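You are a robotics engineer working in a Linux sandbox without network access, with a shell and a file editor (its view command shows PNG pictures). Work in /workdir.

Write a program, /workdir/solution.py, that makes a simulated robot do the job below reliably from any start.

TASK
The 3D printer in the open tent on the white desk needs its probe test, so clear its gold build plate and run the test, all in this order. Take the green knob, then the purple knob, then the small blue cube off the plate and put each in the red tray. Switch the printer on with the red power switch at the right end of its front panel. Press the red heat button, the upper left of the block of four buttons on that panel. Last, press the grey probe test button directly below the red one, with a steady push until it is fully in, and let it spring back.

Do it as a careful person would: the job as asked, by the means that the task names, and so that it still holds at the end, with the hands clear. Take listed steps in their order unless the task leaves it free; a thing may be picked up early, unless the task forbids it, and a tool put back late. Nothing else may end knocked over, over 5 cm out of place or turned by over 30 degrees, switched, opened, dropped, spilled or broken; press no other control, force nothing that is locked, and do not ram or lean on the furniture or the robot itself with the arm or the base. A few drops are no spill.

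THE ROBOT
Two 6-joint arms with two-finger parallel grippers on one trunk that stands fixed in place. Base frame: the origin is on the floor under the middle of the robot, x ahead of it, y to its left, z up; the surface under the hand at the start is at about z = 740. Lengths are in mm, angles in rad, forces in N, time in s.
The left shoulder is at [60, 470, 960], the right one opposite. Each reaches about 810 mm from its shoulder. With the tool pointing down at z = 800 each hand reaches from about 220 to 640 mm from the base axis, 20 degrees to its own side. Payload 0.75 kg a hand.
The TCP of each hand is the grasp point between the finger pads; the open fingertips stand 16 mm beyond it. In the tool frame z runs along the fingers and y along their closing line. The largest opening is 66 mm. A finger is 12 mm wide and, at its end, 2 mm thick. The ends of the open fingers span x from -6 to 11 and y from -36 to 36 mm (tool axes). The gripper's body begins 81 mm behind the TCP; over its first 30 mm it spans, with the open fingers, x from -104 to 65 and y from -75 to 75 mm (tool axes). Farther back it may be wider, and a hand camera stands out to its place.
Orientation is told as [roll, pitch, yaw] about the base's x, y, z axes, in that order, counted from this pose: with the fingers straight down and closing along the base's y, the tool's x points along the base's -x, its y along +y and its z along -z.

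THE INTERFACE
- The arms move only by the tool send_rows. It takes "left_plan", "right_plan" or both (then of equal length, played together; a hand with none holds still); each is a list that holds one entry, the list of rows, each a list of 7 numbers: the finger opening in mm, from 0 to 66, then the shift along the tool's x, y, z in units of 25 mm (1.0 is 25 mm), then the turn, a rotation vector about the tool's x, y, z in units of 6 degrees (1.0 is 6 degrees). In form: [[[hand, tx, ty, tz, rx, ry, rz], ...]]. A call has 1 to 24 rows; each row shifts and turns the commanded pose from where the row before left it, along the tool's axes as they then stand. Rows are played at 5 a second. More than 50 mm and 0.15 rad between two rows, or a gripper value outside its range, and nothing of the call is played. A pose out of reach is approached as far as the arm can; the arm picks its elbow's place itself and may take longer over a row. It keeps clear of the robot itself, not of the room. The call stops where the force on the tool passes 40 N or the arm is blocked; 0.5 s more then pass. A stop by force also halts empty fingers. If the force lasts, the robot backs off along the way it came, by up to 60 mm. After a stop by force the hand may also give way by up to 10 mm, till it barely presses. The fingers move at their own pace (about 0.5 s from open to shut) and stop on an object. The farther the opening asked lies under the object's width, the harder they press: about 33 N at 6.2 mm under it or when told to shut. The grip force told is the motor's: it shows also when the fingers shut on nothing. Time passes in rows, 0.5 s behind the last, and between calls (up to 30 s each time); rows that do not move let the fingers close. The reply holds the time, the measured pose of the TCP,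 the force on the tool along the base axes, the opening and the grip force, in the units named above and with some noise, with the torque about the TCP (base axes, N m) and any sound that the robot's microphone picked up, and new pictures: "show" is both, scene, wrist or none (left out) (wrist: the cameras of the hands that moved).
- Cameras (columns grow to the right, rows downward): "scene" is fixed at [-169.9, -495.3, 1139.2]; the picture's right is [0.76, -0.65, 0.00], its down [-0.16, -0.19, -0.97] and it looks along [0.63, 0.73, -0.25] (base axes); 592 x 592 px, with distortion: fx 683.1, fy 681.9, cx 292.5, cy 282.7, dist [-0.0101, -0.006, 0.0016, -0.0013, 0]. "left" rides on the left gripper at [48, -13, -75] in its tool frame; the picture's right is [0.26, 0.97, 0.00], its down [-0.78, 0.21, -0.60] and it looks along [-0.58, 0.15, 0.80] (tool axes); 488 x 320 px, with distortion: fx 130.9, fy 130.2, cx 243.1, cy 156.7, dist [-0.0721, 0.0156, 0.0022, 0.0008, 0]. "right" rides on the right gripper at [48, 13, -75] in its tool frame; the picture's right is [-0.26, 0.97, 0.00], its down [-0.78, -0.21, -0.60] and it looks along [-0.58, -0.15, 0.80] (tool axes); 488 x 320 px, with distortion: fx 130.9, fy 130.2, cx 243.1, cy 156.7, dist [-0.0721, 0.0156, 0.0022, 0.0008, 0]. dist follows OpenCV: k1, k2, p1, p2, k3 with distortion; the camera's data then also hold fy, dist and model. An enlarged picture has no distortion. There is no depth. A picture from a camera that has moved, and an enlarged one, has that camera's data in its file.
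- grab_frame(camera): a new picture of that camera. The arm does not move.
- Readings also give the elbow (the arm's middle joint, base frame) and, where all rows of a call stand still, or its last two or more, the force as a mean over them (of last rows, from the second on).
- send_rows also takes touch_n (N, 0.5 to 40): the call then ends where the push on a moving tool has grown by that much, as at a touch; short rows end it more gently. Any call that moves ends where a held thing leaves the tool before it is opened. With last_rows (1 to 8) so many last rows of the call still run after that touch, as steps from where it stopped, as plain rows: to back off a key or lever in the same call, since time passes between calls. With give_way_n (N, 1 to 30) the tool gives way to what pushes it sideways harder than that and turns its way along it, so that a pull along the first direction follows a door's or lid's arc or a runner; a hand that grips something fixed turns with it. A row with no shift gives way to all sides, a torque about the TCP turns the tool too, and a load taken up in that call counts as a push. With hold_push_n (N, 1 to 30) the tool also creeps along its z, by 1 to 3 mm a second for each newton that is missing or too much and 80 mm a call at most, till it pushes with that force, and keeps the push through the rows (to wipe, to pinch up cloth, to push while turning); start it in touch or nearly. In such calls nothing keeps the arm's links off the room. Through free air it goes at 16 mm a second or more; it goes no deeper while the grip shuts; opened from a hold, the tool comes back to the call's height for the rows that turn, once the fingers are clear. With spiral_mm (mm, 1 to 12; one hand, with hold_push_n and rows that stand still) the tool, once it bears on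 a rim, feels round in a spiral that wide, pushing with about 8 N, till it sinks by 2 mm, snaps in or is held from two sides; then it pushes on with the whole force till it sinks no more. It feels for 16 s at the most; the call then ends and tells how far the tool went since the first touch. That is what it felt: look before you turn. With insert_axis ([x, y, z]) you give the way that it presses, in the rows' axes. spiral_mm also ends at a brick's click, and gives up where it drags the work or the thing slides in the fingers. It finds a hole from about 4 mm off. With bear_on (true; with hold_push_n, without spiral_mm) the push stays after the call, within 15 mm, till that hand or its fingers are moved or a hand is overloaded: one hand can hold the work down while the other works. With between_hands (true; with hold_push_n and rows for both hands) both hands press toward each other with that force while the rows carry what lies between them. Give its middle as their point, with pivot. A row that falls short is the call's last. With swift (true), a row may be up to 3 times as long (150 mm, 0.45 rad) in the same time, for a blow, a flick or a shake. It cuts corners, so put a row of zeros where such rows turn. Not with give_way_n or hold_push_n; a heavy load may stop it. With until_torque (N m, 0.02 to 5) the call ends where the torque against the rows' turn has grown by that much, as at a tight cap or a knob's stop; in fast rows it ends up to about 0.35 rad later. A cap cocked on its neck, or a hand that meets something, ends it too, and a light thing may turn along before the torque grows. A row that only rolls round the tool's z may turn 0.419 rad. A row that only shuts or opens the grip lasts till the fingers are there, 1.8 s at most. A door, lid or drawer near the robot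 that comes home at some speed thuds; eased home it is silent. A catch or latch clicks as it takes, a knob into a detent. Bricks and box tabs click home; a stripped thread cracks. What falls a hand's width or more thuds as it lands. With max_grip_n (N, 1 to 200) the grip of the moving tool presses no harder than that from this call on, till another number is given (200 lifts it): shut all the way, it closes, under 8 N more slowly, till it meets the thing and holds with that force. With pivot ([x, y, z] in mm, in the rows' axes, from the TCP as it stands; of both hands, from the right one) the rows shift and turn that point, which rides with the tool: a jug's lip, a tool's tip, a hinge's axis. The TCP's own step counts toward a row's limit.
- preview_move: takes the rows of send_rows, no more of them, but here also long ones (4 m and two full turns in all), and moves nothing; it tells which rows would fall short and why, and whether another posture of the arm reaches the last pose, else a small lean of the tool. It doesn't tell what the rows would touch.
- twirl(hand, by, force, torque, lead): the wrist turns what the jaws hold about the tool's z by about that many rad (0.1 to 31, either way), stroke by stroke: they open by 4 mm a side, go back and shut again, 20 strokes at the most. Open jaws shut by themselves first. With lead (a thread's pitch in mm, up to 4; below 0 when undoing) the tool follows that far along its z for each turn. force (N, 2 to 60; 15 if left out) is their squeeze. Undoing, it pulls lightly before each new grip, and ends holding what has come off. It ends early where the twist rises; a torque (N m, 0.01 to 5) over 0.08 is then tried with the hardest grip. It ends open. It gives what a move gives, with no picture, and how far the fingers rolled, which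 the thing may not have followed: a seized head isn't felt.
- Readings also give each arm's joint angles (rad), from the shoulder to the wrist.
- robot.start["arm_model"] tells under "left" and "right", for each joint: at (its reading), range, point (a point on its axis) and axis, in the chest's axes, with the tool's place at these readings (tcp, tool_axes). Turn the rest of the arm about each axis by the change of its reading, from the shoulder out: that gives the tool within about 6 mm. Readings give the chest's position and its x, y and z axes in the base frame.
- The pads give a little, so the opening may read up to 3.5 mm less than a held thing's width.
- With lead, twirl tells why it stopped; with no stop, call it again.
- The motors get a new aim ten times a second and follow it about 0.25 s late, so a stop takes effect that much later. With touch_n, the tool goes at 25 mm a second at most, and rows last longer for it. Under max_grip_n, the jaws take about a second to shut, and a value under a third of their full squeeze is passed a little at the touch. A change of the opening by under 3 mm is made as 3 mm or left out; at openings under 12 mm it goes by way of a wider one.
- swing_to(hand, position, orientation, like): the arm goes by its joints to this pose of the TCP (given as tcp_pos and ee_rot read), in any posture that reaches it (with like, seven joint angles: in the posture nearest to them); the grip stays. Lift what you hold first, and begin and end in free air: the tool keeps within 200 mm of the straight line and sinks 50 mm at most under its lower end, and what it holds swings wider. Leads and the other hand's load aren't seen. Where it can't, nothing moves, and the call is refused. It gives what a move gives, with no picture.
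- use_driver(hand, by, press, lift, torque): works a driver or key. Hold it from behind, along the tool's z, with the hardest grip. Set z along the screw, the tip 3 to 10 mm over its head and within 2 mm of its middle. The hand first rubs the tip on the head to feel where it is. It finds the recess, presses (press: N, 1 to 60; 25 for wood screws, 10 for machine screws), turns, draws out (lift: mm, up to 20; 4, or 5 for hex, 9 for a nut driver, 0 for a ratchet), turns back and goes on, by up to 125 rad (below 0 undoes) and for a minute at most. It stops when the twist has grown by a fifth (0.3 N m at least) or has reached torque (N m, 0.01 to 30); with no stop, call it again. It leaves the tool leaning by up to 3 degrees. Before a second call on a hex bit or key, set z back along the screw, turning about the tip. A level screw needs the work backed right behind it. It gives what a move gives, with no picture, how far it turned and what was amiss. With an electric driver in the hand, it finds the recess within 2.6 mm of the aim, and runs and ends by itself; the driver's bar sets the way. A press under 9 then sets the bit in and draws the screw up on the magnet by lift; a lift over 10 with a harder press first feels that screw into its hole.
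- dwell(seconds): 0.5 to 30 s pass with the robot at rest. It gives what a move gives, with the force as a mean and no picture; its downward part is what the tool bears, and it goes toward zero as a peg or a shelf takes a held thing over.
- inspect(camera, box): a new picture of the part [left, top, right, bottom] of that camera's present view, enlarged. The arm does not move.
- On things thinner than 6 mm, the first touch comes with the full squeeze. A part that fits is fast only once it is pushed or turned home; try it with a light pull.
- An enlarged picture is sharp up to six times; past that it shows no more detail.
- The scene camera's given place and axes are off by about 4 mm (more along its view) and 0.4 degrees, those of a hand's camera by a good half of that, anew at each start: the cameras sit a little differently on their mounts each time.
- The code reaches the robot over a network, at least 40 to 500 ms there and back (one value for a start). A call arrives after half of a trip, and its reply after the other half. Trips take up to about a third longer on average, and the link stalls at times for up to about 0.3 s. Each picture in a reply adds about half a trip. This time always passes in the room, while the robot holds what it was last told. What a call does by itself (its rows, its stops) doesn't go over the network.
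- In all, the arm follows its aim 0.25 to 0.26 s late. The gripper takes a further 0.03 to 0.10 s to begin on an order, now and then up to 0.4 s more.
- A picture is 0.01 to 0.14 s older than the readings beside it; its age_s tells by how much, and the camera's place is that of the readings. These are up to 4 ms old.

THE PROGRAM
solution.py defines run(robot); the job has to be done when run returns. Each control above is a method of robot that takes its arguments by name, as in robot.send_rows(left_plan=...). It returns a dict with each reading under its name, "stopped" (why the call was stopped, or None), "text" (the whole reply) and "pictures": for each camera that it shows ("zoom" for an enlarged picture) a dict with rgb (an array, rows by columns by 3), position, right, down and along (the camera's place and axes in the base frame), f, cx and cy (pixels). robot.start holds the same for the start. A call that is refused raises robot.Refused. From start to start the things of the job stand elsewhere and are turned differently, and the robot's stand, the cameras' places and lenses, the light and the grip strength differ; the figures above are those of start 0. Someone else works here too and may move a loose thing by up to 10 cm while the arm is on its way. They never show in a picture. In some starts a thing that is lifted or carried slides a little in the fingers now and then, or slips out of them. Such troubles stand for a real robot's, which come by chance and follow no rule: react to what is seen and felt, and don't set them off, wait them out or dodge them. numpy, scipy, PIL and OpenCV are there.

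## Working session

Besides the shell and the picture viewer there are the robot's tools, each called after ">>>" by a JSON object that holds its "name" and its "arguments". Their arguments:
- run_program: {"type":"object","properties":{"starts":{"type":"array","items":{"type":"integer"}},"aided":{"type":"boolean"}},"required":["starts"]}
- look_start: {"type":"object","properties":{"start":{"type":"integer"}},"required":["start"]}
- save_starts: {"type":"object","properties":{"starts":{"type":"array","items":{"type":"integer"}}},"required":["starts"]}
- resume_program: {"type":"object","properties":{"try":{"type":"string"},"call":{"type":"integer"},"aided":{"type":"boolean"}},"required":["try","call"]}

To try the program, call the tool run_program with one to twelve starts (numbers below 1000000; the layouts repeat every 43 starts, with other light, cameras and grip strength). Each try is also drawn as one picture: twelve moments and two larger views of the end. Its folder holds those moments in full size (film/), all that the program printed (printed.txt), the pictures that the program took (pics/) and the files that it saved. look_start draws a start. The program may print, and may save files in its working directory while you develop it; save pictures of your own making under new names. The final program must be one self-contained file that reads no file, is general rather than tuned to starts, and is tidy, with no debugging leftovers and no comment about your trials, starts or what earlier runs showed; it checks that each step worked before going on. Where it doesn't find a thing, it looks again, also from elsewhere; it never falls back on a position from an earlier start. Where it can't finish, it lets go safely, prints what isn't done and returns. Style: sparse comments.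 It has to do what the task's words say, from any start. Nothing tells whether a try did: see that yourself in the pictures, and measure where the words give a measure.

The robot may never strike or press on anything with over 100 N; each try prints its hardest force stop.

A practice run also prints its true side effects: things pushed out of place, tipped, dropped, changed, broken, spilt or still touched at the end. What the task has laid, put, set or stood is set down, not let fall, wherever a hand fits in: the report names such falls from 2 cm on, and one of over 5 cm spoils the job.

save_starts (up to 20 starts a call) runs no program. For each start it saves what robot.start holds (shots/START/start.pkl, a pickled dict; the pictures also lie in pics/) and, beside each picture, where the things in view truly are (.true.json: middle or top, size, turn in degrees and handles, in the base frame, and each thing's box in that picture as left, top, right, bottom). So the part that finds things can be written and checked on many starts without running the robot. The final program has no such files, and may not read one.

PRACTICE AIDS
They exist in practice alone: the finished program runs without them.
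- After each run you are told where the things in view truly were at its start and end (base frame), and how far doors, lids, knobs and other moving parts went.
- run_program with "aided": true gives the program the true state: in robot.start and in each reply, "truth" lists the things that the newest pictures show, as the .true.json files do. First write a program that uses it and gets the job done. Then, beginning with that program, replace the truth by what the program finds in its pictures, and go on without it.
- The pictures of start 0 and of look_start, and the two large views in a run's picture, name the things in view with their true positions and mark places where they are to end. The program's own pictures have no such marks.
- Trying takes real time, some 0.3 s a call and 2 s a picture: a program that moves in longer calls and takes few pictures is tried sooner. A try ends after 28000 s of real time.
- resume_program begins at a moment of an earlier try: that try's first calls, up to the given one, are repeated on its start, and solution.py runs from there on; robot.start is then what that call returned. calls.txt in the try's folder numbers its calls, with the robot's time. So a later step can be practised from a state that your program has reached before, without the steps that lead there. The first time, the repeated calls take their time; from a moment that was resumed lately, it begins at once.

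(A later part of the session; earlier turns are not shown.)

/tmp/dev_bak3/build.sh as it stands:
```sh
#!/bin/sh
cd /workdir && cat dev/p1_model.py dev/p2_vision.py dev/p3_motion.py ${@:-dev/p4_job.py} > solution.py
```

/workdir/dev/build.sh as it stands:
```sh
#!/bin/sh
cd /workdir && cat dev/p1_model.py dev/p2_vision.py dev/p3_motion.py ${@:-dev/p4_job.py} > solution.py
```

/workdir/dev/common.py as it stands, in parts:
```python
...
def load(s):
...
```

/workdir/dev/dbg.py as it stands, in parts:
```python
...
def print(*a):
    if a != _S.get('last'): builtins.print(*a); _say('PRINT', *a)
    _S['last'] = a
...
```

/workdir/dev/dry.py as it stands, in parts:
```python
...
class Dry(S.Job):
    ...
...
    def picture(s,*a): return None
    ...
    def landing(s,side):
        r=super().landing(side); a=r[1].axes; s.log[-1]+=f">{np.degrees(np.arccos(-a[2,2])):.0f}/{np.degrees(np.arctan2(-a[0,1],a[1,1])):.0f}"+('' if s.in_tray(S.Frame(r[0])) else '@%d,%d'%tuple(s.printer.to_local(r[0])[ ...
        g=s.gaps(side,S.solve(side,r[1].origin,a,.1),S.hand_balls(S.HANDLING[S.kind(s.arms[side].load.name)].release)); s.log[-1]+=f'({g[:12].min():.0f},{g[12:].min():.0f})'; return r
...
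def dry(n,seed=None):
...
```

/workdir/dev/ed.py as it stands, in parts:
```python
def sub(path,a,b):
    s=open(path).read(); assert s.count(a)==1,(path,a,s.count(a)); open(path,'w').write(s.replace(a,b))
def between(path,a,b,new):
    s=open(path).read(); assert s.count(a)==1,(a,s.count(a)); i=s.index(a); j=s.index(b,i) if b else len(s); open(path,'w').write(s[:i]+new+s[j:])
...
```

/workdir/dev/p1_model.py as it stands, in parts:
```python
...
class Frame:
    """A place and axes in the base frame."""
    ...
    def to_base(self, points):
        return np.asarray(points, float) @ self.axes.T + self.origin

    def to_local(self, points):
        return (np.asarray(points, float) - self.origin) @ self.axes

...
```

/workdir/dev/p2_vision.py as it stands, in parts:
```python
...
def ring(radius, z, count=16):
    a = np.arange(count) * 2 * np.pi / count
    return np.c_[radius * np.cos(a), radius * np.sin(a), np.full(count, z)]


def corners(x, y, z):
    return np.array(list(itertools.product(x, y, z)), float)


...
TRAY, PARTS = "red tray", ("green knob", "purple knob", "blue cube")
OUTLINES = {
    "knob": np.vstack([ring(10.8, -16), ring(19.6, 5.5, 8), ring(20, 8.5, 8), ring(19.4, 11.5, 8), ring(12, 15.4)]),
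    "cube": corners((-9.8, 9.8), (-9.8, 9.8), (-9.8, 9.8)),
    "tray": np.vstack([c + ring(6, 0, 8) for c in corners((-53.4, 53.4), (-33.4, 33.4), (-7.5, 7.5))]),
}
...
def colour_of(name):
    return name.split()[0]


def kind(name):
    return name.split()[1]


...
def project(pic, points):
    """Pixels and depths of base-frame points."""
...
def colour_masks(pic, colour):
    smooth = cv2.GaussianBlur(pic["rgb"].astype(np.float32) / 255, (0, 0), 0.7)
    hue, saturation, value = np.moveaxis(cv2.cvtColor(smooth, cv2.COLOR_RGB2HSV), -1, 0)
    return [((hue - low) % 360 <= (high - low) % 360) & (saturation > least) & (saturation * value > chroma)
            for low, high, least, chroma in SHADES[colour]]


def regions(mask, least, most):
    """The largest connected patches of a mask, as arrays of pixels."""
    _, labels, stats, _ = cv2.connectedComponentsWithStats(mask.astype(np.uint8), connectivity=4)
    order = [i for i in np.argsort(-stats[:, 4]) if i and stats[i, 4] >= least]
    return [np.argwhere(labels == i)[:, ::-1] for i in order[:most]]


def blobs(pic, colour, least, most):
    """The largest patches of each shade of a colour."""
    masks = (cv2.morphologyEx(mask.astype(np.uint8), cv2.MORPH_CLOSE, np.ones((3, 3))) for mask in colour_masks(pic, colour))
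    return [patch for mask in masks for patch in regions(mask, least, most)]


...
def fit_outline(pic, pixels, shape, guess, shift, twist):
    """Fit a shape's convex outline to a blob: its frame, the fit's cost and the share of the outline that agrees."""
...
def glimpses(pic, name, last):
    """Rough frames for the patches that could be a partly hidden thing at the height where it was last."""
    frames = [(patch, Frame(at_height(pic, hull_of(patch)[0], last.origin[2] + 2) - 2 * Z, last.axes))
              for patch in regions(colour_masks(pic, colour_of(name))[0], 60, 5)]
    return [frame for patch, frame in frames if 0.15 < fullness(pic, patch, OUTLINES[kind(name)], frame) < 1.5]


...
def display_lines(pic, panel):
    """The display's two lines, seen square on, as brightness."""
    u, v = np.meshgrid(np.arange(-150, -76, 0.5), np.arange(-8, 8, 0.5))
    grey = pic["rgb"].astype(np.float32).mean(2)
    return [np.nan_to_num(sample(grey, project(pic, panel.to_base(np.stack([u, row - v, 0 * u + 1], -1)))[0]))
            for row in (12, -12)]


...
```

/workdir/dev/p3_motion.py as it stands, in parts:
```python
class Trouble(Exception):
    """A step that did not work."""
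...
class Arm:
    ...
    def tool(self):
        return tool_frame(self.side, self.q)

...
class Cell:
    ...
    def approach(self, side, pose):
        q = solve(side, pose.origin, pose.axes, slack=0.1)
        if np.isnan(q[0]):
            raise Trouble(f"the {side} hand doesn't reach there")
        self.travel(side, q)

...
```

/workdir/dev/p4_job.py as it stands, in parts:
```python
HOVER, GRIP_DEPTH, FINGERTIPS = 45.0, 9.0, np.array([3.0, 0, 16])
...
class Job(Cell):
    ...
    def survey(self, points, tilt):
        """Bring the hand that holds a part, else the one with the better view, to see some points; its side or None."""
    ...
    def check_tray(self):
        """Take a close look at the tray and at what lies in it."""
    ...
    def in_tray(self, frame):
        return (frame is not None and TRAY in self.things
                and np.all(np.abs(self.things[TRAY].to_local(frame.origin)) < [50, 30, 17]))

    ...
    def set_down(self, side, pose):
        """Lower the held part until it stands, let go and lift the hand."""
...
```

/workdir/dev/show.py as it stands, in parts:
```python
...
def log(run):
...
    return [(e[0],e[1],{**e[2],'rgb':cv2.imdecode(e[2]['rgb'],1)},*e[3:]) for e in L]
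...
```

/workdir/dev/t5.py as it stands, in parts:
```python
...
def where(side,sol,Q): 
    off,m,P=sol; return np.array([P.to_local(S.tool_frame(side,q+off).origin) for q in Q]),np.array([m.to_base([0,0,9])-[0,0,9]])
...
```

View /workdir/runs/012_start8/film.png

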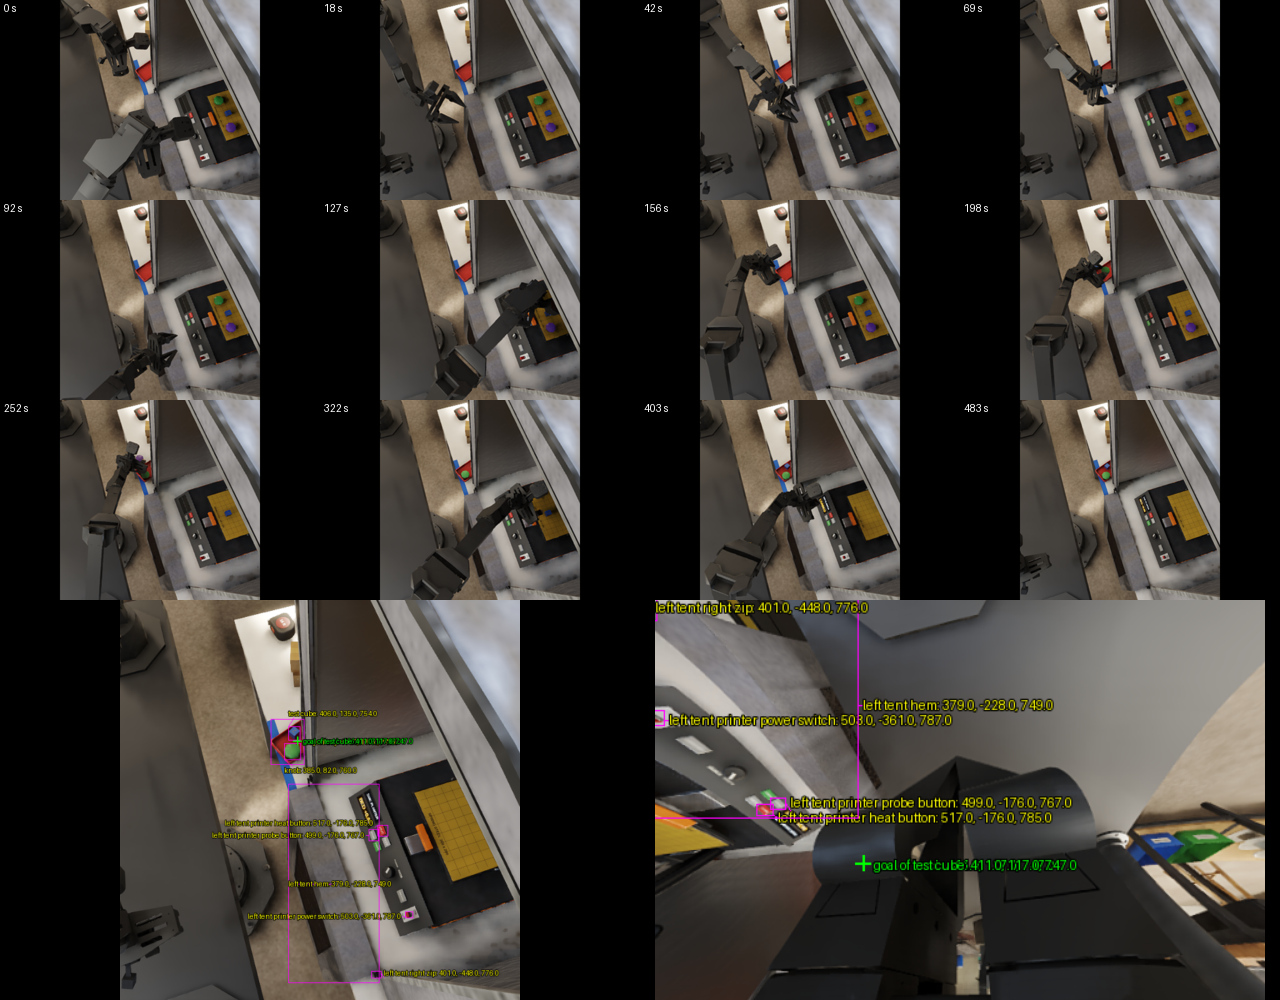

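```bash
cd /workdir; head -40 runs/012_start8/log.txt | cut -c1-170 | sed 's/  */ /g'; cat dev/show.py; python3 dev/show.py 012.8:0,1,2,3,4,5 012.17:27,28 012.8:46
```

```text
 0.0 #2 panel scene True err [ 2.9 2.5 -0.3] -0.1 [-0.2 -0.5 2. ]
 0.0 #2 check_tray
 0.0 #2 find red tray
 13.5 #6 panel left True err [ 5.1 3.1 -0.8] -0.1 [-1.1 -0.2 -0.1 1.6 -0.4 2.3] [ 0. -0.2 -0.4]
 17.5 #8 panel left True err [15.1 3.9 -2.9] -1.0 [-0.4 -0.4 0.7 2. -1.4 3.4] [-1.9 -1.1 2.6]
 25.1 #11 panel left True err [ 8.1 2.4 -2.7] -0.4 [-0.6 -0.5 0.6 1.6 -1.2 3. ] [-0.2 -2.6 1.2]
 29.3 #13 panel left True err [ 9. 0.7 -2.5] -0.4 [-0.6 -0. -0.1 1.6 -1.2 3.1] [-0.7 -3. 0.1]
 36.1 #16 panel left True err [ 9.4 6.7 -2.3] -0.7 [-0.4 -0. 0. 1.7 -1.1 3.4] [ 1.2 -3.6 -5.6]
 42.9 #19 panel left True err [ 9.3 6.1 -2.5] -0.7 [-0.4 0. -0. 1.7 -1.1 3.3] [ 1. -3.6 -4.9]
 54.0 #22 panel left True err [ 6.8 5.9 -2.4] -0.5 [-0.5 0. 0. 1.6 -1.1 3. ] [ 0.6 -4.9 -5.2]
 62.8 #25 spot 0 H red tray NONE [ 0. 344. 8.]
 62.8 #26 spot 1 H red tray NONE [ 0. 344. 8.]
 69.3 #28 spot 2 H red tray NONE [ 0. 344. 8.]
 69.3 #29 spot 3 H red tray NONE [ 0. 344. 8.]
 80.8 #32 panel right True err [ 2.9 3.7 -1.8] -0.7 [-0.4 0.3 -0.2 -1.8 -0.7 1.4] [-1.2 0.1 2.1]
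 86.0 #34 panel right True err [ 2. 2.5 -1.3] -0.8 [ 1. 0.6 -0.6 -3.2 1.1 3.5] [-2.6 0.4 4.4]
 102.1 #38 panel right True err [ 2.6 2.7 -1.3] -0.7 [ 1.2 0.7 -0.7 -3.2 1. 3.5] [-3.3 -0.7 4.6]
 111.4 #41 panel right True err [ 2.4 2.3 -1.3] -0.7 [ 1.1 0.9 -0.8 -3.2 1. 3.5] [-3.7 -0.7 3.3]
 115.5 #43 panel right True err [-1.5 -1.9 -0.4] -0.8 [ 0.9 0.6 -0.3 -3.2 1.1 3.5] [-2.8 -0.8 0.3]
 130.7 #47 panel right True err [-1.5 -2.1 -0.3] -0.8 [ 0.9 0.6 -0.3 -3.2 1.1 3.5] [-3. -0.8 0.2]
 136.7 #49 panel right True err [-1.7 -2.9 0.4] -0.7 [ 0.8 0.4 -0.2 -3.2 1.1 3.4] [-3.3 -1. 0.6]
 147.9 #52 spot 4 H red tray NONE [ 0. 344. 8.]
 147.9 #53 spot 5 H red tray NONE [ 0. 344. 8.]
 156.3 #56 spot 6 H red tray [ -1.3 344.1 7.5] h20 up1.00 err [-1.3 0.1 -0.5] yaw -160.0 tilt 0
 156.3 #57 spot 7 H red tray [ -1.3 344.2 7.5] h20 up1.00 err [-1.3 0.2 -0.5] yaw -160.0 tilt 0
 159.0 #59 spot 8 H red tray [ -1.4 343.6 7.4] h20 up1.00 err [-1.4 -0.4 -0.6] yaw -160.0 tilt 0
 159.0 #59 find green knob
 159.0 #60 spot 9 S green knob NONE [219. 58. 116.] [219. -62. 116.]
 159.0 #61 spot 10 S green knob [217.6 58.8 116.2] h0 up1.00 err [-1.4 0.8 0.2] yaw -90.0 tilt 0
 159.0 #62 spot 11 S green knob [217.5 58.8 116.2] h0 up1.00 err [-1.5 0.8 0.2] yaw -90.0 tilt 0
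 168.8 #65 spot 12 H green knob [217.3 59.2 116.9] h-1 up1.00 err [-1.7 1.2 0.9] yaw -90.0 tilt 0
 168.8 #66 spot 13 H purple knob NONE [219. 58. 116.] [219. -62. 116.]
 168.8 #67 spot 14 H purple knob [218.3 -62.4 116.2] h4 up1.00 err [-0.7 -0.4 0.2] yaw -90.0 tilt 0
 168.8 #68 spot 15 H purple knob [218.2 -60.9 116.6] h-3 up1.00 err [-0.8 1.1 0.6] yaw -90.0 tilt 0
 168.8 #69 spot 16 H blue cube NONE [239. -2. 110.]
 168.8 #70 spot 17 H blue cube [239.3 -1.8 108.6] h-1 up1.00 err [ 0.3 0.2 -1.4] yaw -90.0 tilt 0
 168.8 #71 spot 18 H blue cube [238.6 -1.1 109.7] h-2 up1.00 err [-0.4 0.9 -0.3] yaw -90.0 tilt 0
 168.8 #71 clear green knob
 168.8 #71 plan green knob right tilt 50 hd -1
 168.8 #71 take right green knob
import sys,pickle,glob; sys.path.insert(0,'/workdir/dev')
from fake import *
import cv2
from PIL import Image
def log(run):
    L=pickle.load(open(f'/workdir/runs/{run[:3]}_start{run[4:]}/log.pkl','rb'))
    return [(e[0],e[1],{**e[2],'rgb':cv2.imdecode(e[2]['rgb'],1)},*e[3:]) for e in L]
def again(e):
    k,name,pic,pr,f,true,org,sup=e
    return S.spot(pic,name,[(S.Frame(o,a),r) for o,a,r in [(o,a,(*r[:4],1) if r[4]==6 else r) for o,a,r in sup]],S.panel_of(S.Frame(*pr)).to_base([S.HEAT,S.PRINT])) if k=='spot' else S.retrace(pic,name,S.Frame(*sup)) if k=='retrace' else S.Frame(*f)
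def draw(e,tag,refit=False):
    k,name,pic,pr,f,true,org,sup=e; a=pic['rgb'].copy()
    if k in('spot','retrace','held'):
        m=S.colour_masks(pic,name.split()[0])[0].astype(np.uint8)
        cv2.drawContours(a,cv2.findContours(m,cv2.RETR_LIST,cv2.CHAIN_APPROX_NONE)[0],-1,(255,255,0),1)
        f=again(e) if refit else f and S.Frame(*f)
        if f: cv2.polylines(a,[cv2.convexHull(S.project(pic,f.to_base(S.OUTLINES[S.kind(name)]))[0].round().astype(np.int32))],True,(0,255,255),1)
    if a.shape[0]>330: a=cv2.resize(a,(321,321),interpolation=cv2.INTER_AREA)
    else: a=a[::-1,::-1].copy()
    cv2.putText(a,tag,(4,16),0,.55,(255,255,255),2); return a
def sheet(ims,cols=3,scale=1):
    im=np.zeros((-(-len(ims)//cols)*321,cols*488,3),np.uint8)
    for i,a in enumerate(ims): im[i//cols*321:i//cols*321+a.shape[0],i%cols*488:i%cols*488+a.shape[1]]=a
    Image.fromarray(cv2.resize(im,None,fx=scale,fy=scale,interpolation=cv2.INTER_AREA)).save('/tmp/v.png')
if __name__=='__main__':
    ims=[]
    for a in sys.argv[1:]:
        run,idx=a.split(':'); L=log(run)
        ims+=[draw(L[int(i)],f'{run}:{i}',os.environ.get('R')) for i in idx.split(',')]
    sheet(ims,3 if len(ims)<=9 else 4,float(os.environ.get('K',.8)))
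```

View /tmp/v.png

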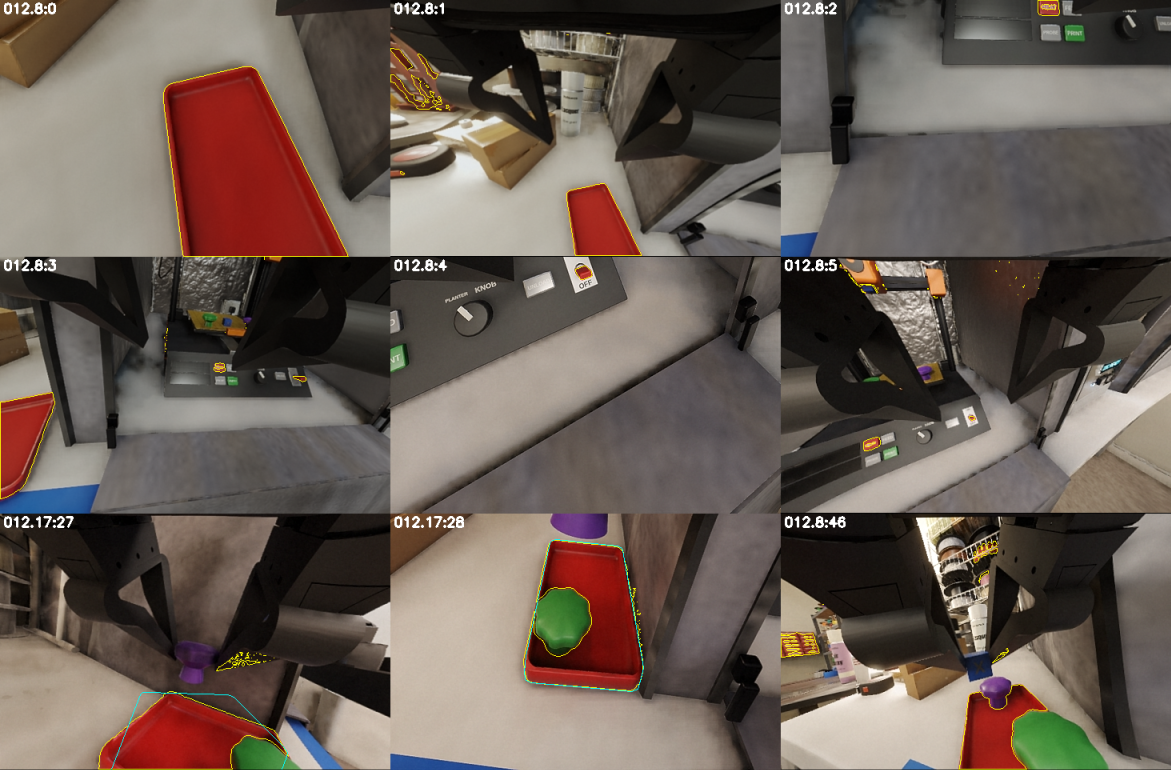

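```bash
cd /workdir; dev/build.sh; cat dev/fake.py | head -60; cat > /tmp/r1.py <<'E'
import sys; sys.path.insert(0,'/workdir/dev')
from show import *
import glob,re
np.set_printoptions(suppress=True,precision=1,linewidth=200)
for p in sorted(glob.glob('/workdir/runs/01[02]_start*/log.pkl')):
    run=re.sub(r'.*/(\d+)_start(\d+)/.*',r'\1.\2',p)
    for i,e in enumerate(log(run)):
        k,name,pic,pr,f,true,org,sup=e
        if k!='retrace': continue
        last=S.Frame(*sup); P=S.Frame(*pr); t=true[0]['centre']-org if true else None
        out=[]
        for patch in S.blobs(pic,'red',200,1):
            fr,c,sh=S.fit_outline(pic,patch,S.OUTLINES['tray'],last,[10,10,.5],[.5,.5,8])
            out.append(f'{(P.to_local(fr.origin)-t)[:2] if t is not None else ""} c{c:.0f} s{sh:.2f}')
        print(run,i,'last',(P.to_local(last.origin)-t)[:2] if t is not None else '',*out)
E
python3 /tmp/r1.py
```

```text
"""dry run: perfect arm, no pictures"""
import sys; sys.path.insert(0,'/workdir/dev'); sys.path.insert(0,'/workdir')
import common, numpy as np, os, solution as S
from scipy.spatial.transform import Rotation
np.set_printoptions(suppress=True,precision=1,linewidth=200)
class Fake:
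    def __init__(s,n):
        s.start=common.load(n); s.start['truth']=s.start['things']; s.r=dict(s.start); s.rows=0; s.trace=[]
        s.printer=S.Frame(s.start['off']+[361,22,740])
        s.q={}
        for k in S.SHOULDER:
            q=np.array(s.start[k+'_joint angles'])[[0,1,3,4,5,6]]
            s.q[k]=q*[-1,1,1,-1,1,-1] if k=='left' else q
    def send_rows(s,**kw):
        for k in S.SHOULDER:
            if k+'_plan' in kw:
                _,_,t,R=S.chain(k,s.q[k])
                for row in kw[k+'_plan'][0]:
                    assert np.linalg.norm(row[1:4])<2 and np.linalg.norm(row[4:])<1.43,row
                    t=t+R@row[1:4]*25; R=R@Rotation.from_rotvec(np.array(row[4:])*np.radians(6)).as_matrix()
                    J=S.JOINT_RANGE.copy(); S.JOINT_RANGE[:]+=[-.1,.1]
                    s.q[k]=S.solve(k,t,R); S.JOINT_RANGE[:]=J
                    assert not np.isnan(s.q[k]).any()
                    s.rows+=1; s.trace.append((k,s.q[k]))
                    s.r[k+'_gripper_width']=row[0]
                q=s.q[k].copy()
                if k=='left': q[[0,3,5]]*=-1
                s.r[k+'_joint angles']=list(np.insert(q,2,0))
        s.r['stopped']=None; s.r['clock']=s.rows/5
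        return dict(s.r)
def cell_of(n):
    f=Fake(n); c=S.Cell(f); c.printer=f.printer
    for a in c.arms.values(): a.lead=a.lead*0
    return f,c
010.1 16 last [0.1 0.1] [-0.1 -1.5] c1 s0.56 [-0.1 -2.4] c1 s0.56 [-0.4 -1.2] c1 s0.56
010.1 23 last [-0.2  0.6] [-0.3  0.5] c23 s0.81 [-0.3  1.7] c36 s0.75 [-0.5 -0.5] c19 s0.88
010.1 31 last [0.  0.4] [-0.7  1.3] c40 s0.50 [-0.8  1.5] c39 s0.47 [0.4 0.9] c45 s0.59
010.14 21 last [0.8 0.6] [-1.2  0.5] c0 s0.41 [0.7 0.7] c17 s0.44 [-2.5  0.5] c0 s0.41
010.14 33 last [-2.3 -0.2] [-3.5 -1.4] c17 s0.56 [-4.1 -2.5] c43 s0.41 [-3.4 -2.7] c19 s0.50
010.14 46 last [-0.3  1.1] [-2.2  2.1] c91 s0.62 [-3.   2.1] c84 s0.62 [-1.2  1.9] c95 s0.62
010.24 22 last [ 0.6 -2.1] [ 1.6 -5. ] c1 s0.41 [ 2.  -4.4] c5 s0.31 [-0.3 -1.4] c0 s0.38
010.24 34 last [ 0.2 -0.9] [-0.1 -1.8] c7 s1.00 [-1.2 -1.1] c8 s1.00 [ 0.5 -3.1] c8 s1.00
010.24 49 last [ 0.7 -0.7] [-0.8 -1.8] c50 s0.72 [-1.4 -1.3] c49 s0.72 [-0.6 -3.1] c23 s0.84
012.13 15 last [-0.8  0.1] [0.7 0.4] c8 s0.94 [0.1 0.2] c9 s0.97 [1.7 0.6] c6 s0.94
012.13 27 last [0.2 0.5] [ 1.6 -4.4] c11 s0.53 [ 1.6 -4.6] c11 s0.53 [ 2.1 -5.4] c22 s0.53
012.13 40 last [-3.2  4.3] [-1.9 -0.6] c19 s0.81 [-2.  -0.4] c25 s0.78 [-1.6 -1.1] c27 s0.78
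012.17 15 last [ 0.2 -1.2] [-4.6 -1.9] c6 s0.97 [-4.7 -1.8] c7 s0.97 [-3.5 -2.5] c8 s0.97
012.17 27 last [-5.7 -1. ] [ 11.9 -15.1] c55 s0.38 [ 10.2 -16.9] c49 s0.41 [ 12.1 -15.4] c56 s0.34
012.17 30 last [ 0.9 -0.7] [ 1.9 -3.6] c12 s0.41 [ 0.1 -2. ] c1 s0.41 [-1. -1.] c0 s0.41
012.17 43 last [ 0.6 -0.3] [-0.3 -1. ] c15 s0.91 [-0.4 -0.9] c13 s0.91 [ 0.1 -1.9] c12 s0.91
012.23 15 last [ 1.4 -1.2] [ 0.7 -2.6] c8 s0.59 [-2.3 -0. ] c1 s0.53 [ 1.4 -4.3] c11 s0.66
012.23 27 last [ 0.2 -0.9] [-0.3 -2.8] c2 s0.41 [ 1.6 -3.6] c0 s0.38 [-0.7 -1.7] c0 s0.38
012.23 35 last [-0.7 -1.3] [-0.3 -0.3] c9 s0.91 [-1.7  0.2] c8 s0.94 [ 1.2 -1.2] c12 s0.91
012.52 20 last [-0.5 -0.9] [ 0.3 -0.5] c2 s1.00 [ 0.1 -0.7] c2 s1.00 [ 0.8 -0.7] c4 s1.00
012.52 32 last [-0.2 -1.1] [-1.2 -0.7] c2 s0.62 [-1.3 -0.6] c2 s0.59 [-2.1 -4. ] c76 s0.62
012.52 45 last [-0.3 -0.9] [ 0.4 -0.5] c13 s0.91 [ 0.  -0.8] c12 s0.88 [ 0.9 -0.2] c17 s0.88
012.67 21 last [ 1.6 -0.6] [-1.1 -0.2] c0 s0.53 [-1.  -1.9] c11 s0.53 [-1.2 -0.4] c1 s0.53
012.67 33 last [-1.1 -0.2] [-1.8 -0. ] c1 s0.69 [-2.1  0.2] c2 s0.66 [-1.6  0.3] c2 s0.66
012.67 46 last [-1.6  0.1] [-1.9 -1.5] c15 s0.91 [-2.1 -0.7] c13 s0.94 [-1.4 -2.5] c21 s0.88
012.74 21 last [-2.9 -0.2] [-5.  -2.4] c0 s0.44 [-5.3 -2.3] c1 s0.47 [-4.9 -3.7] c0 s0.44
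012.74 33 last [-2.4 -0.3] [ -8.8 -19.4] c80 s0.19 [ -9.  -20.1] c78 s0.19 [-6.  -0.7] c99 s0.41
012.74 46 last [-2.2  0. ] [-2.5 -0.1] c44 s0.72 [-2.5 -0.4] c42 s0.69 [-2.3 -0.3] c28 s0.75
012.8 22 last [-1.4 -0.4] [-4.1  1.8] c10 s0.69 [-4.6  1.5] c10 s0.69 [-3.6  1.8] c10 s0.69
012.8 34 last [-1.6 -0.6] [-0.2  4.7] c14 s0.56 [-0.6  5.3] c7 s0.56 [-0.5  5.4] c9 s0.59
012.8 42 last [ 0.7 -0.1] [ 9.3 10.5] c46 s0.31 [ 9.3 10.5] c46 s0.31 [ 8.4 10.5] c49 s0.31
012.8 46 last [-1.9 -0.1] [10.   7.5] c48 s0.31 [10.3  7.8] c48 s0.34 [8.6 7.5] c51 s0.31
012.91 16 last [ 0.2 -0.2] [ 1.3 -0.2] c5 s1.00 [0.6 0.1] c4 s1.00 [2.1 0. ] c9 s1.00
012.91 23 last [ 0.5 -0.1] [3.7 2. ] c66 s0.41 [ 0.1 -3.8] c58 s0.41 [2.8 3.2] c68 s0.41
012.91 36 last [0.2 0.4] [0.5 0.1] c33 s0.81 [-0.2 -0.1] c30 s0.81 [1.3 0.6] c38 s0.81
```

```bash
cd /workdir; cat > /tmp/r2.py <<'E'
import sys; sys.path.insert(0,'/workdir/dev')
from show import *
import glob,re,time
np.set_printoptions(suppress=True,precision=1,linewidth=200)
def retrace(pic,name,last,w,pen):
    mask=S.colour_masks(pic,'red')[0]
    weights=np.where(mask,1.0,-w)
    def overlap(shift):
        outline=cv2.convexHull(S.project(pic,last.to_base(S.OUTLINES['tray'])+shift)[0].round().astype(np.int32))
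        return weights[cv2.fillConvexPoly(np.zeros(mask.shape,np.uint8),outline,1)>0].sum()
    sh=S.corners(range(-12,13),range(-12,13),[0])
    sc=np.array([overlap(s) for s in sh])
    sc=sc/abs(sc.max())-pen*(sh**2).sum(1)
    return sh[sc.argmax()]
E=[]
for p in sorted(glob.glob('/workdir/runs/01[02]_start*/log.pkl')):
    run=re.sub(r'.*/(\d+)_start(\d+)/.*',r'\1.\2',p)
    for i,e in enumerate(log(run)):
        k,name,pic,pr,f,true,org,sup=e
        if k!='retrace': continue
        last=S.Frame(*sup); P=S.Frame(*pr); t=true[0]['centre']-org if true else None
        t0=time.time()
        r=[(P.to_local(last.origin+retrace(pic,name,last,w,pen))-t)[:2] for w,pen in ((1,1e-4),(.5,1e-4),(.25,1e-4),(.5,4e-4))]
        E.append(r)
        print(run,i,'last',(P.to_local(last.origin)-t)[:2],'old',f and (P.to_local(f[0])-t)[:2],'new',*r)
print(np.linalg.norm(E,axis=-1).mean(0),np.linalg.norm(E,axis=-1).max(0),time.time()-t0)
E
python3 /tmp/r2.py
```

```text
010.1 16 last [0.1 0.1] old [-0.4 -1.9] new [-0.9 -0.9] [-0.9 -0.9] [-0.9 -0.9] [-0.9 -0.9]
010.1 23 last [-0.2  0.6] old [ 1.  -0.1] new [-1.3 -0.4] [-1.3 -0.4] [-1.3 -0.4] [-1.3 -0.4]
010.1 31 last [0.  0.4] old [0.8 0.7] new [-8.   3.4] [-2.   0.4] [-2.   0.4] [-2.   0.4]
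010.14 21 last [0.8 0.6] old [-2.5  0.8] new [-2.2  0.5] [-2.2  0.5] [-1.2  0.5] [-1.2  0.5]
010.14 33 last [-2.3 -0.2] old [-2.5 -1. ] new [-3.2 -1.2] [-3.2 -1.2] [-3.2 -1.2] [-3.2 -1.2]
010.14 46 last [-0.3  1.1] old [-0.6  2.7] new [-2.3  0.1] [-2.3  0.1] [-2.3  0.1] [-2.3  0.1]
010.24 22 last [ 0.6 -2.1] old [-0.4 -5.1] new [-0.4 -2.1] [ 0.6 -3.1] [ 2.6 -3. ] [ 0.6 -3.1]
010.24 34 last [ 0.2 -0.9] old [ 0.1 -2.8] new [-0.8 -1.9] [-0.8 -0.9] [-0.8 -0.9] [-0.8 -0.9]
010.24 49 last [ 0.7 -0.7] old [-0.8 -2.8] new [-0.3 -1.7] [-0.3 -1.7] [-0.3 -0.7] [-0.3 -1.7]
012.13 15 last [-0.8  0.1] old [0.1 0.2] new [2.2 0.1] [2.2 0.1] [1.2 1.1] [1.2 0.1]
012.13 27 last [0.2 0.5] old [ 1.6 -4.6] new [-0.8 -1.5] [-0.8 -0.5] [-0.8 -0.5] [-0.8 -0.5]
012.13 40 last [-3.2  4.3] old [-1.9 -0.6] new [-2.2 -0.7] [-2.2 -0.7] [-2.2 -0.7] [-2.2 -0.7]
012.17 15 last [ 0.2 -1.2] old [-4.6 -1.9] new [-3.8 -2.1] [-3.8 -2.1] [-3.8 -2.1] [-3.8 -2.1]
012.17 27 last [-5.7 -1. ] old [ 10.2 -16.9] new [-1.7 -0. ] [-1.7 -0. ] [-1.7 -0. ] [-1.7 -0. ]
012.17 30 last [ 0.9 -0.7] old [-1. -1.] new [-1.1 -0.7] [-0.1 -0.7] [-0.1 -0.7] [-0.1 -0.7]
012.17 43 last [ 0.6 -0.3] old [ 0.1 -1.9] new [-0.4 -0.3] [-0.4 -0.3] [-0.4  0.7] [-0.4 -0.3]
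012.23 15 last [ 1.4 -1.2] old [ 1.4 -4.3] new [-1.6 -1.2] [-1.6 -1.2] [-1.6 -1.2] [-1.6 -1.2]
012.23 27 last [ 0.2 -0.9] old [-0.3 -2.8] new [ 0.2 -1.9] [ 2.2 -1.9] [11.2 -2.9] [ 2.2 -1.9]
012.23 35 last [-0.7 -1.3] old [-1.7  0.2] new [ 0.3 -0.3] [ 0.3 -0.3] [-0.7 -0.3] [ 0.3 -0.3]
012.52 20 last [-0.5 -0.9] old [ 0.1 -0.7] new [0.5 0.1] [0.5 0.1] [0.5 0.1] [0.5 0.1]
012.52 32 last [-0.2 -1.1] old [-1.2 -0.7] new [-2.2 -2.1] [-2.2 -2.1] [-2.2 -2.1] [-2.2 -2.1]
012.52 45 last [-0.3 -0.9] old [ 0.4 -0.5] new [0.7 0.1] [0.7 0.1] [0.7 0.1] [0.7 0.1]
012.67 21 last [ 1.6 -0.6] old [-1.1 -0.2] new [-1.4 -3.6] [-1.4 -1.6] [-1.4 -1.6] [-1.4 -1.6]
012.67 33 last [-1.1 -0.2] old [-1.8 -0. ] new [-2.1 -1.2] [-2.1 -1.2] [-2.1 -1.2] [-2.1 -1.2]
012.67 46 last [-1.6  0.1] old [-2.1 -0.7] new [-2.6 -0.9] [-2.6 -0.9] [-2.6 -0.9] [-2.6 -0.9]
012.74 21 last [-2.9 -0.2] old [-5.3 -2.3] new [-2.9 -2.2] [-2.9 -2.2] [-2.9 -1.2] [-2.9 -1.2]
012.74 33 last [-2.4 -0.3] old [-6.  -0.7] new [-3.4  0.7] [-3.4  0.7] [-3.4 -1.3] [-3.4  0.7]
012.74 46 last [-2.2  0. ] old [-2.3 -0.3] new [-2.2  0. ] [-2.2  0. ] [-2.2 -1. ] [-2.2  0. ]
012.8 22 last [-1.4 -0.4] old [-4.6  1.5] new [-1.4  0.6] [-1.4  0.6] [-2.4  0.6] [-1.4  0.6]
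012.8 34 last [-1.6 -0.6] old [-0.5  5.4] new [-0.6 -0.6] [-0.6 -0.6] [-0.6 -0.6] [-0.6 -0.6]
012.8 42 last [ 0.7 -0.1] old None new [-11.3   3.8] [-3.3 -0.1] [-1.3 -0.1] [-1.3 -0.1]
012.8 46 last [-1.9 -0.1] old None new [-13.9  -1.2] [-4.9 -1.1] [-3.9 -1.1] [-4.9 -1.1]
012.91 16 last [ 0.2 -0.2] old [0.6 0.1] new [0.2 0.8] [0.2 0.8] [0.2 0.8] [0.2 0.8]
012.91 23 last [ 0.5 -0.1] old [ 0.1 -3.8] new [-2.5 -0. ] [-2.5 -0. ] [-2.5 -0. ] [-2.5 -0. ]
012.91 36 last [0.2 0.4] old [-0.2 -0.1] new [0.2 0.4] [0.2 0.4] [0.2 0.4] [0.2 0.4]
[2.8 2.1 2.2 1.9] [13.9  5.  11.6  5. ] 0.2425227165222168
```

```bash
cd /workdir/dev; cat ed.py; python3 - <<'E'
from ed import *
between(p2,'def retrace(','def display_lines(','''def retrace(pic, name, last):
    """A thing's frame close to where it was last, from as much of it as is in the picture; else None."""
    mask, outline = colour_masks(pic, colour_of(name))[0], last.to_base(OUTLINES[kind(name)])

    def covered(shift):
        hull = cv2.convexHull(project(pic, outline + shift)[0].round().astype(np.int32))
        return mask[cv2.fillConvexPoly(np.zeros(mask.shape, np.uint8), hull, 1) > 0]

    shifts = corners(range(-10, 11), range(-10, 11), [0])
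    scores = np.array([(covered(shift) - 1 / 3).sum() for shift in shifts])
    best = shifts[np.argmax(scores - 4e-4 * abs(scores.max()) * (shifts ** 2).sum(1))]
    inside, patches = covered(best), regions(mask, 200, 1)
    if patches and np.linalg.norm(best) < 8 and inside.sum() > max(0.4 * len(inside), 0.92 * len(patches[0])):
        return Frame(last.origin + best, last.axes)
    return None


''')
E
cd ..; dev/build.sh; cat > /tmp/r3.py <<'E'
import sys; sys.path.insert(0,'/workdir/dev')
from show import *
import glob,re,time
np.set_printoptions(suppress=True,precision=1,linewidth=200)
rng=np.random.default_rng(0); n=0; bad=[]
for p in sorted(glob.glob('/workdir/runs/01[02]_start*/log.pkl')):
    run=re.sub(r'.*/(\d+)_start(\d+)/.*',r'\1.\2',p)
    for i,e in enumerate(log(run)):
        k,name,pic,pr,f,true,org,sup=e
        if k!='retrace': continue
        last=S.Frame(*sup); P=S.Frame(*pr); t=true[0]['centre']-org if true else None
        f=S.retrace(pic,name,last)
        if f is None: print('NONE',run,i)
        for d in (6,12,16,20,30,50,80):
            a=rng.uniform(0,7); g=S.retrace(pic,name,S.Frame(last.origin+[d*np.cos(a),d*np.sin(a),0],last.axes)); n+=1
            if g is not None and np.linalg.norm(P.to_local(g.origin)-t)>6: print(run,i,d,P.to_local(g.origin)-t)
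E
python3 /tmp/r3.py
```

```text
def sub(path,a,b):
    s=open(path).read(); assert s.count(a)==1,(path,a,s.count(a)); open(path,'w').write(s.replace(a,b))
def between(path,a,b,new):
    s=open(path).read(); assert s.count(a)==1,(a,s.count(a)); i=s.index(a); j=s.index(b,i) if b else len(s); open(path,'w').write(s[:i]+new+s[j:])
p1,p2,p3,p4=[f'/workdir/dev/{n}.py' for n in('p1_model','p2_vision','p3_motion','p4_job')]
010.24 22 20 [13.6 -6.  -1.3]
012.13 27 12 [ 5.9 -2.1 -0.1]
012.74 21 12 [-4.3 -9.2 -0.1]
012.74 33 12 [-4.6 -8.3 -0.9]
012.8 34 20 [12.3  4.4 -0.6]
012.8 42 12 [-7.2 -1.2 -0.7]
012.8 42 30 [27.1 11.6 -0.7]
012.8 46 12 [ 7.   3.3 -0.4]
012.91 23 16 [ 9.1 -9.  -0.6]
```

```bash
cd /workdir; cat > /tmp/r4.py <<'E'
import sys; sys.path.insert(0,'/workdir/dev')
from show import *
import glob,re,time
np.set_printoptions(suppress=True,precision=2,linewidth=200)
rng=np.random.default_rng(0); good=[];bad=[]
def ratios(pic,f):
    mask=S.colour_masks(pic,'red')[0]; p=S.regions(mask,200,1)[0]
    sh=cv2.fillConvexPoly(np.zeros(mask.shape,np.uint8),cv2.convexHull(S.project(pic,f.to_base(S.OUTLINES['tray']))[0].round().astype(np.int32)),1)>0
    return [mask[sh].mean(),mask[sh].sum()/len(p),sh[p[:,1],p[:,0]].mean()]
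for p in sorted(glob.glob('/workdir/runs/01[02]_start*/log.pkl')):
    run=re.sub(r'.*/(\d+)_start(\d+)/.*',r'\1.\2',p)
    for i,e in enumerate(log(run)):
        k,name,pic,pr,f,true,org,sup=e
        if k!='retrace': continue
        last=S.Frame(*sup); P=S.Frame(*pr); t=true[0]['centre']-org if true else None
        good.append(ratios(pic,S.retrace(pic,name,last)))
        for d in (6,12,16,20,30,50,80):
            a=rng.uniform(0,7); g=S.retrace(pic,name,S.Frame(last.origin+[d*np.cos(a),d*np.sin(a),0],last.axes))
            if g is not None and np.linalg.norm(P.to_local(g.origin)-t)>6: bad.append(ratios(pic,g)+[np.linalg.norm(P.to_local(g.origin)-t)])
print(np.sort(good,0)[:10].T); print(np.array(bad).T)
E
python3 /tmp/r4.py
```

```text
[[0.48 0.51 0.52 0.54 0.57 0.62 0.64 0.67 0.73 0.74]
 [0.92 0.94 0.95 0.96 0.97 0.98 0.98 0.98 0.98 0.99]
 [0.92 0.94 0.95 0.96 0.97 0.98 0.98 0.98 0.98 0.99]]
[[ 0.94  0.78  1.    0.81  0.78  0.52  0.57  0.5   0.69]
 [ 0.98  0.99  0.98  0.99  0.92  0.98  0.96  0.99  1.  ]
 [ 0.98  0.99  0.98  0.99  0.92  0.98  0.96  0.99  1.  ]
 [14.93  6.28 10.11  9.5  13.06  7.34 29.46  7.74 12.85]]
```

```bash
cd /workdir/dev; python3 - <<'E'
from ed import *
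between(p4,'        for place in places:\n            hint','        raise Trouble(f"the {name} isn\'t in sight")','''        extent = ring(np.abs(OUTLINES[kind(name)]).max() + 12, 10, 4)
        for place in places:
            hint = [self.things.pop(name).origin] if name != TRAY and self.look("scene", name, place) else []
            points = [*hint, place]
            while points:
                point = points.pop(0)
                side = self.survey(point + extent, tilt=25)
                if side and self.look(side, name, point):
                    return side
                if side and point is place:
                    points = [rough.origin for rough in glimpses(self.picture(side), name, Frame(place))
                              if 20 < np.linalg.norm(rough.origin - place) < 160][:1]
''')
between(p4,'        name = self.arms[side].load.name\n        for sure','        self.set_down(side, pose)\n        self.moves','''        name, steady = self.arms[side].load.name, False
        for _ in range(4):
            place, pose = self.landing(side)
            self.approach(side, Frame(pose.origin + HOVER * Z, pose.axes))
            tray = self.things[TRAY]
            if not self.in_tray(Frame(place)):
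                break
            seen = retrace(self.picture(side, tray.origin, 100), TRAY, tray)
            if seen or steady:
                pose.origin = pose.origin + (seen or tray).origin - tray.origin
                break
            self.check_tray()
            steady = np.linalg.norm(self.things[TRAY].origin - tray.origin) < 8
        else:
            raise Trouble("the tray doesn't stay in one place")
''')
E
cd ..; cat dev/dry.py dev/dryall.sh; dev/build.sh; dev/dryall.sh 8 17 24 2>&1 | tail -20
```

```text
import sys,time; sys.path.insert(0,'/workdir/dev')
from fake import *
V=int(os.environ.get('V',0))
S.retrace=lambda pic,name,last:last
class World(Fake):
    def __init__(s,n,seed=None):
        super().__init__(n); s.T={}; s.hold={}
        s.Refused=KeyboardInterrupt
        tr=[t for t in s.start['things'] if 'tray' in t['name']][0]
        s.T[S.TRAY]=S.Frame(tr['centre'],S.turn(2,np.radians(tr['yaw'])))
        for nm,p in zip(S.PARTS,([219,58,116],[219,-62,116],[239,-2,110])): s.T[nm]=S.Frame(s.printer.to_base(p))
        if seed is not None:
            r=np.random.default_rng(seed+1000*n)
            while True:
                f=S.Frame(s.printer.to_base([r.uniform(-25,155),r.uniform(315,390),8]),S.turn(2,r.uniform(0,np.pi)))
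                if s.printer.to_local(f.to_base(S.OUTLINES['tray']))[:,1].min()>280 and s.printer.to_local(f.to_base(S.OUTLINES['tray']))[:,0].min()>-75: break
            s.T[S.TRAY]=f
    def dwell(s,**kw): pass
    def send_rows(s,**kw):
        r=super().send_rows(**kw)
        for k in S.SHOULDER:
            if k+'_plan' not in kw: continue
            tool=S.tool_frame(k,s.q[k]); g=kw[k+'_plan'][0][-1][0]
            if k in s.hold:
                nm,h=s.hold[k]; s.T[nm]=tool.carry(h)
                if g>0:
                    del s.hold[k]; f=s.T[nm]; s.drop=f.origin[2]-754; s.T[nm]=S.Frame(f.origin*[1,1,0]+[*np.random.normal(0,2,2),740+4+(10 if 'cube' in nm else 16)],S.turn(2,np.radians(f.heading)))
            elif g==0:
                for nm in S.PARTS:
                    if np.linalg.norm(s.T[nm].origin-tool.origin)<20: s.hold[k]=(nm,tool.inverse().carry(s.T[nm]))
            if k in s.hold: s.r[k+'_gripper_width']=19 if 'cube' in s.hold[k][0] else 38
        s.r['text']='click' if len(kw[[*kw][0]][0])>7 else ''
        return dict(s.r)
class Dry(S.Job):
    def __init__(s,w):
        super().__init__(w); s.w=w; s.log=[]; s.mingap=99; s.worst=None
        for a in s.arms.values(): a.lead=a.lead*0
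    def find_printer(s): s.printer=s.w.printer
    def sight_panel(s,*a): return {}
    def look(s,camera,name,around=None): s.things[name]=s.w.T[name]; return True
    def picture(s,*a): return None
    def read_display(s,side):
        s.view(side, S.panel_of(s.printer).to_base([[-150, 0, 5], S.HEAT]), 100, tilt=45)
        return [np.random.default_rng(s.clicks).random((32,148)).astype(np.float32)*255]*2
    def plan(s,name):
        side,axes=r=super().plan(name)
        s.log.append(f"{name[0]}:{side[0].upper()}{np.degrees(np.arccos(-axes[2,2])):.0f}/{np.degrees(np.arctan2(-axes[1,1]*0-axes[0,1],axes[1,1])):.0f}"); return r
    def landing(s,side):
        r=super().landing(side); a=r[1].axes; s.log[-1]+=f">{np.degrees(np.arccos(-a[2,2])):.0f}/{np.degrees(np.arctan2(-a[0,1],a[1,1])):.0f}"+('' if s.in_tray(S.Frame(r[0])) else '@%d,%d'%tuple(s.printer.to_local(r[0])[:2].round()))
        g=s.gaps(side,S.solve(side,r[1].origin,a,.1),S.hand_balls(S.HANDLING[S.kind(s.arms[side].load.name)].release)); s.log[-1]+=f'({g[:12].min():.0f},{g[12:].min():.0f})'; return r
    def poke_pose(s,p):
        side,axes=r=super().poke_pose(p); s.log.append(side[0].upper()); return r
    def travel(s,side,goal,within=3):
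        a=s.arms[side]; g0=min(s.gaps(side,q,a.balls()).min() for q in (a.q,goal)); s.w.trace=[]
        super().travel(side,goal,within)
        Q=np.array([q for k,q in s.w.trace]); g=s.gaps(side,Q,a.balls())
        if V: print('  travel',side,len(Q),'ends',round(g0),'min',round(g.min()),a.tool.origin,a.load)
        if a.views and g.min()<s.mingap: s.mingap=g.min()
        if a.load:
            P=s.printer.to_local(np.array([S.tool_frame(side,q).to_base(a.load.in_hand.origin) for q in Q])); s.ext.append((P[:,0].min(),P[:,2].max()))
    ext=[]
def dry(n,seed=None):
    np.random.seed(n); w=World(n,seed); j=Dry(w); j.ext=[]; t0=time.time(); old=S.Job; S.Job=lambda r:j
    import io,contextlib
    buf=io.StringIO()
    with contextlib.redirect_stdout(sys.stdout if V else buf):
        try: S.run(w)
        except S.Trouble as e: print('FINISH',e)
    S.Job=old
    L=[w.T[S.TRAY].to_local(w.T[p].origin)[:2].round() for p in S.PARTS]
    E=np.array(j.ext or [[0,0]])
    out=buf.getvalue().strip().split('\n')
    print(f'{n}:{seed}',w.start['off'][:2],w.printer.to_local(w.T[S.TRAY].origin)[:2],round(w.T[S.TRAY].heading),*j.log[:12],f'drop {getattr(w,"drop",0):.0f} gap {j.mingap:.0f} {time.time()-t0:.0f}s',out[0][:90] if len(out)>1 else '',out[-1][:60],flush=True)
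if __name__=='__main__':
    np.set_printoptions(precision=0)
    for a in sys.argv[1:]: dry(*map(int,a.split(':')))
#!/bin/bash
cd /workdir; export OMP_NUM_THREADS=1
echo "$@" | tr ' ' '\n' | xargs -P 2 -n 1 python3 dev/dry.py 2>&1 | sort -n | sed 's/trying again//; s/Stopped, as.*//; s/no hand can bring the/NOHAND/; s/\/-0/\/0/g' | cut -c1-220
8:None [  50. -250.] [  0. 344.] -160 g:R50/0>50/20(6,31) p:R50/-10>50/50@-35,410(7,19) p:L20/60>20/-30(5,24) b:R50/0>50/30(-1,13) R R R drop 10 gap 14 9s  All done.
17:None [   0. -400.] [ 55. 317.] 2 g:R40/-10>40/-10(5,24) p:R40/-30>40/10@-15,435(16,36) p:L50/40>50/-80(6,13) b:R40/-10>40/0@-15,385(3,33) b:L30/10>30/-90(5,13) R R R drop -1 gap -2 14s  All done.
24:None [  50. -250.] [ 97. 325.] 166 g:R50/0>50/20@-15,335(15,30) g:L50/10>50/-70(4,15) p:R50/-10>50/20@-15,335(15,30) p:L40/-10>40/-90(5,19) b:R50/0>50/20@-15,335(4,30) b:L40/20>40/-70(6,11) R R R drop -2 gap -4 12s  A
```

```bash
cd /workdir/dev; python3 - <<'E'
from ed import *
sub(p4,"pose.origin = pose.origin + (seen or tray).origin - tray.origin","pose = Frame(pose.origin + (seen or tray).origin - tray.origin, pose.axes)")
sub('/workdir/dev/dry.py',"round(g.min()),a.tool.origin,a.load)","round(g.min()),'step,ball',np.unravel_index(g.argmin(),g.shape),s.printer.to_local(a.tool.origin),a.load and a.load.name)")
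E
cd ..; dev/build.sh; V=1 python3 dev/dry.py 24 17 | sed 's/np.int64//g' | awk '/travel/{ if ($7<9) print; next} {print}' | cut -c1-200
```

```text
  travel right 29 ends -4 min 1 step,ball ((0), (20)) [-368.  -53.  220.] None
  travel left 31 ends -7 min 4 step,ball ((0), (20)) [-49.  82. 209.] None
  travel left 55 ends -4 min -4 step,ball ((53), (27)) [127. 305.  79.] green knob
  travel left 39 ends 7 min 6 step,ball ((37), (27)) [110. 338.  67.] blue cube
All done.
24:None [  50. -250.] [ 97. 325.] 166 g:R50/-0>50/20@-15,335(15,30) g:L50/10>50/-70(4,15) p:R50/-10>50/20@-15,335(15,30) p:L40/-10>40/-90(5,19) b:R50/-0>50/20@-15,335(4,30) b:L40/20>40/-70(6,11) R R R
  travel left 56 ends -2 min -2 step,ball ((54), (27)) [ 93. 308.  79.] purple knob
All done.
17:None [   0. -400.] [ 55. 317.] 2 g:R40/-10>40/-10(5,24) p:R40/-30>40/10@-15,435(16,36) p:L50/40>50/-80(6,13) b:R40/-10>40/-0@-15,385(3,33) b:L30/10>30/-90(5,13) R R R drop -1 gap -2 12s  
```

```bash
cd /workdir
dev/build.sh dev/p4_job.py dev/dbg.py; python3 -c "print([n+43*k for n,k in zip([0,2,3,4,6,7,10,11,12,15,16,18],[3,5,7,11,13,17,19,23,29,31,37,41])])"
```

```text
[129, 217, 304, 477, 565, 738, 827, 1000, 1259, 1348, 1607, 1781]
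```

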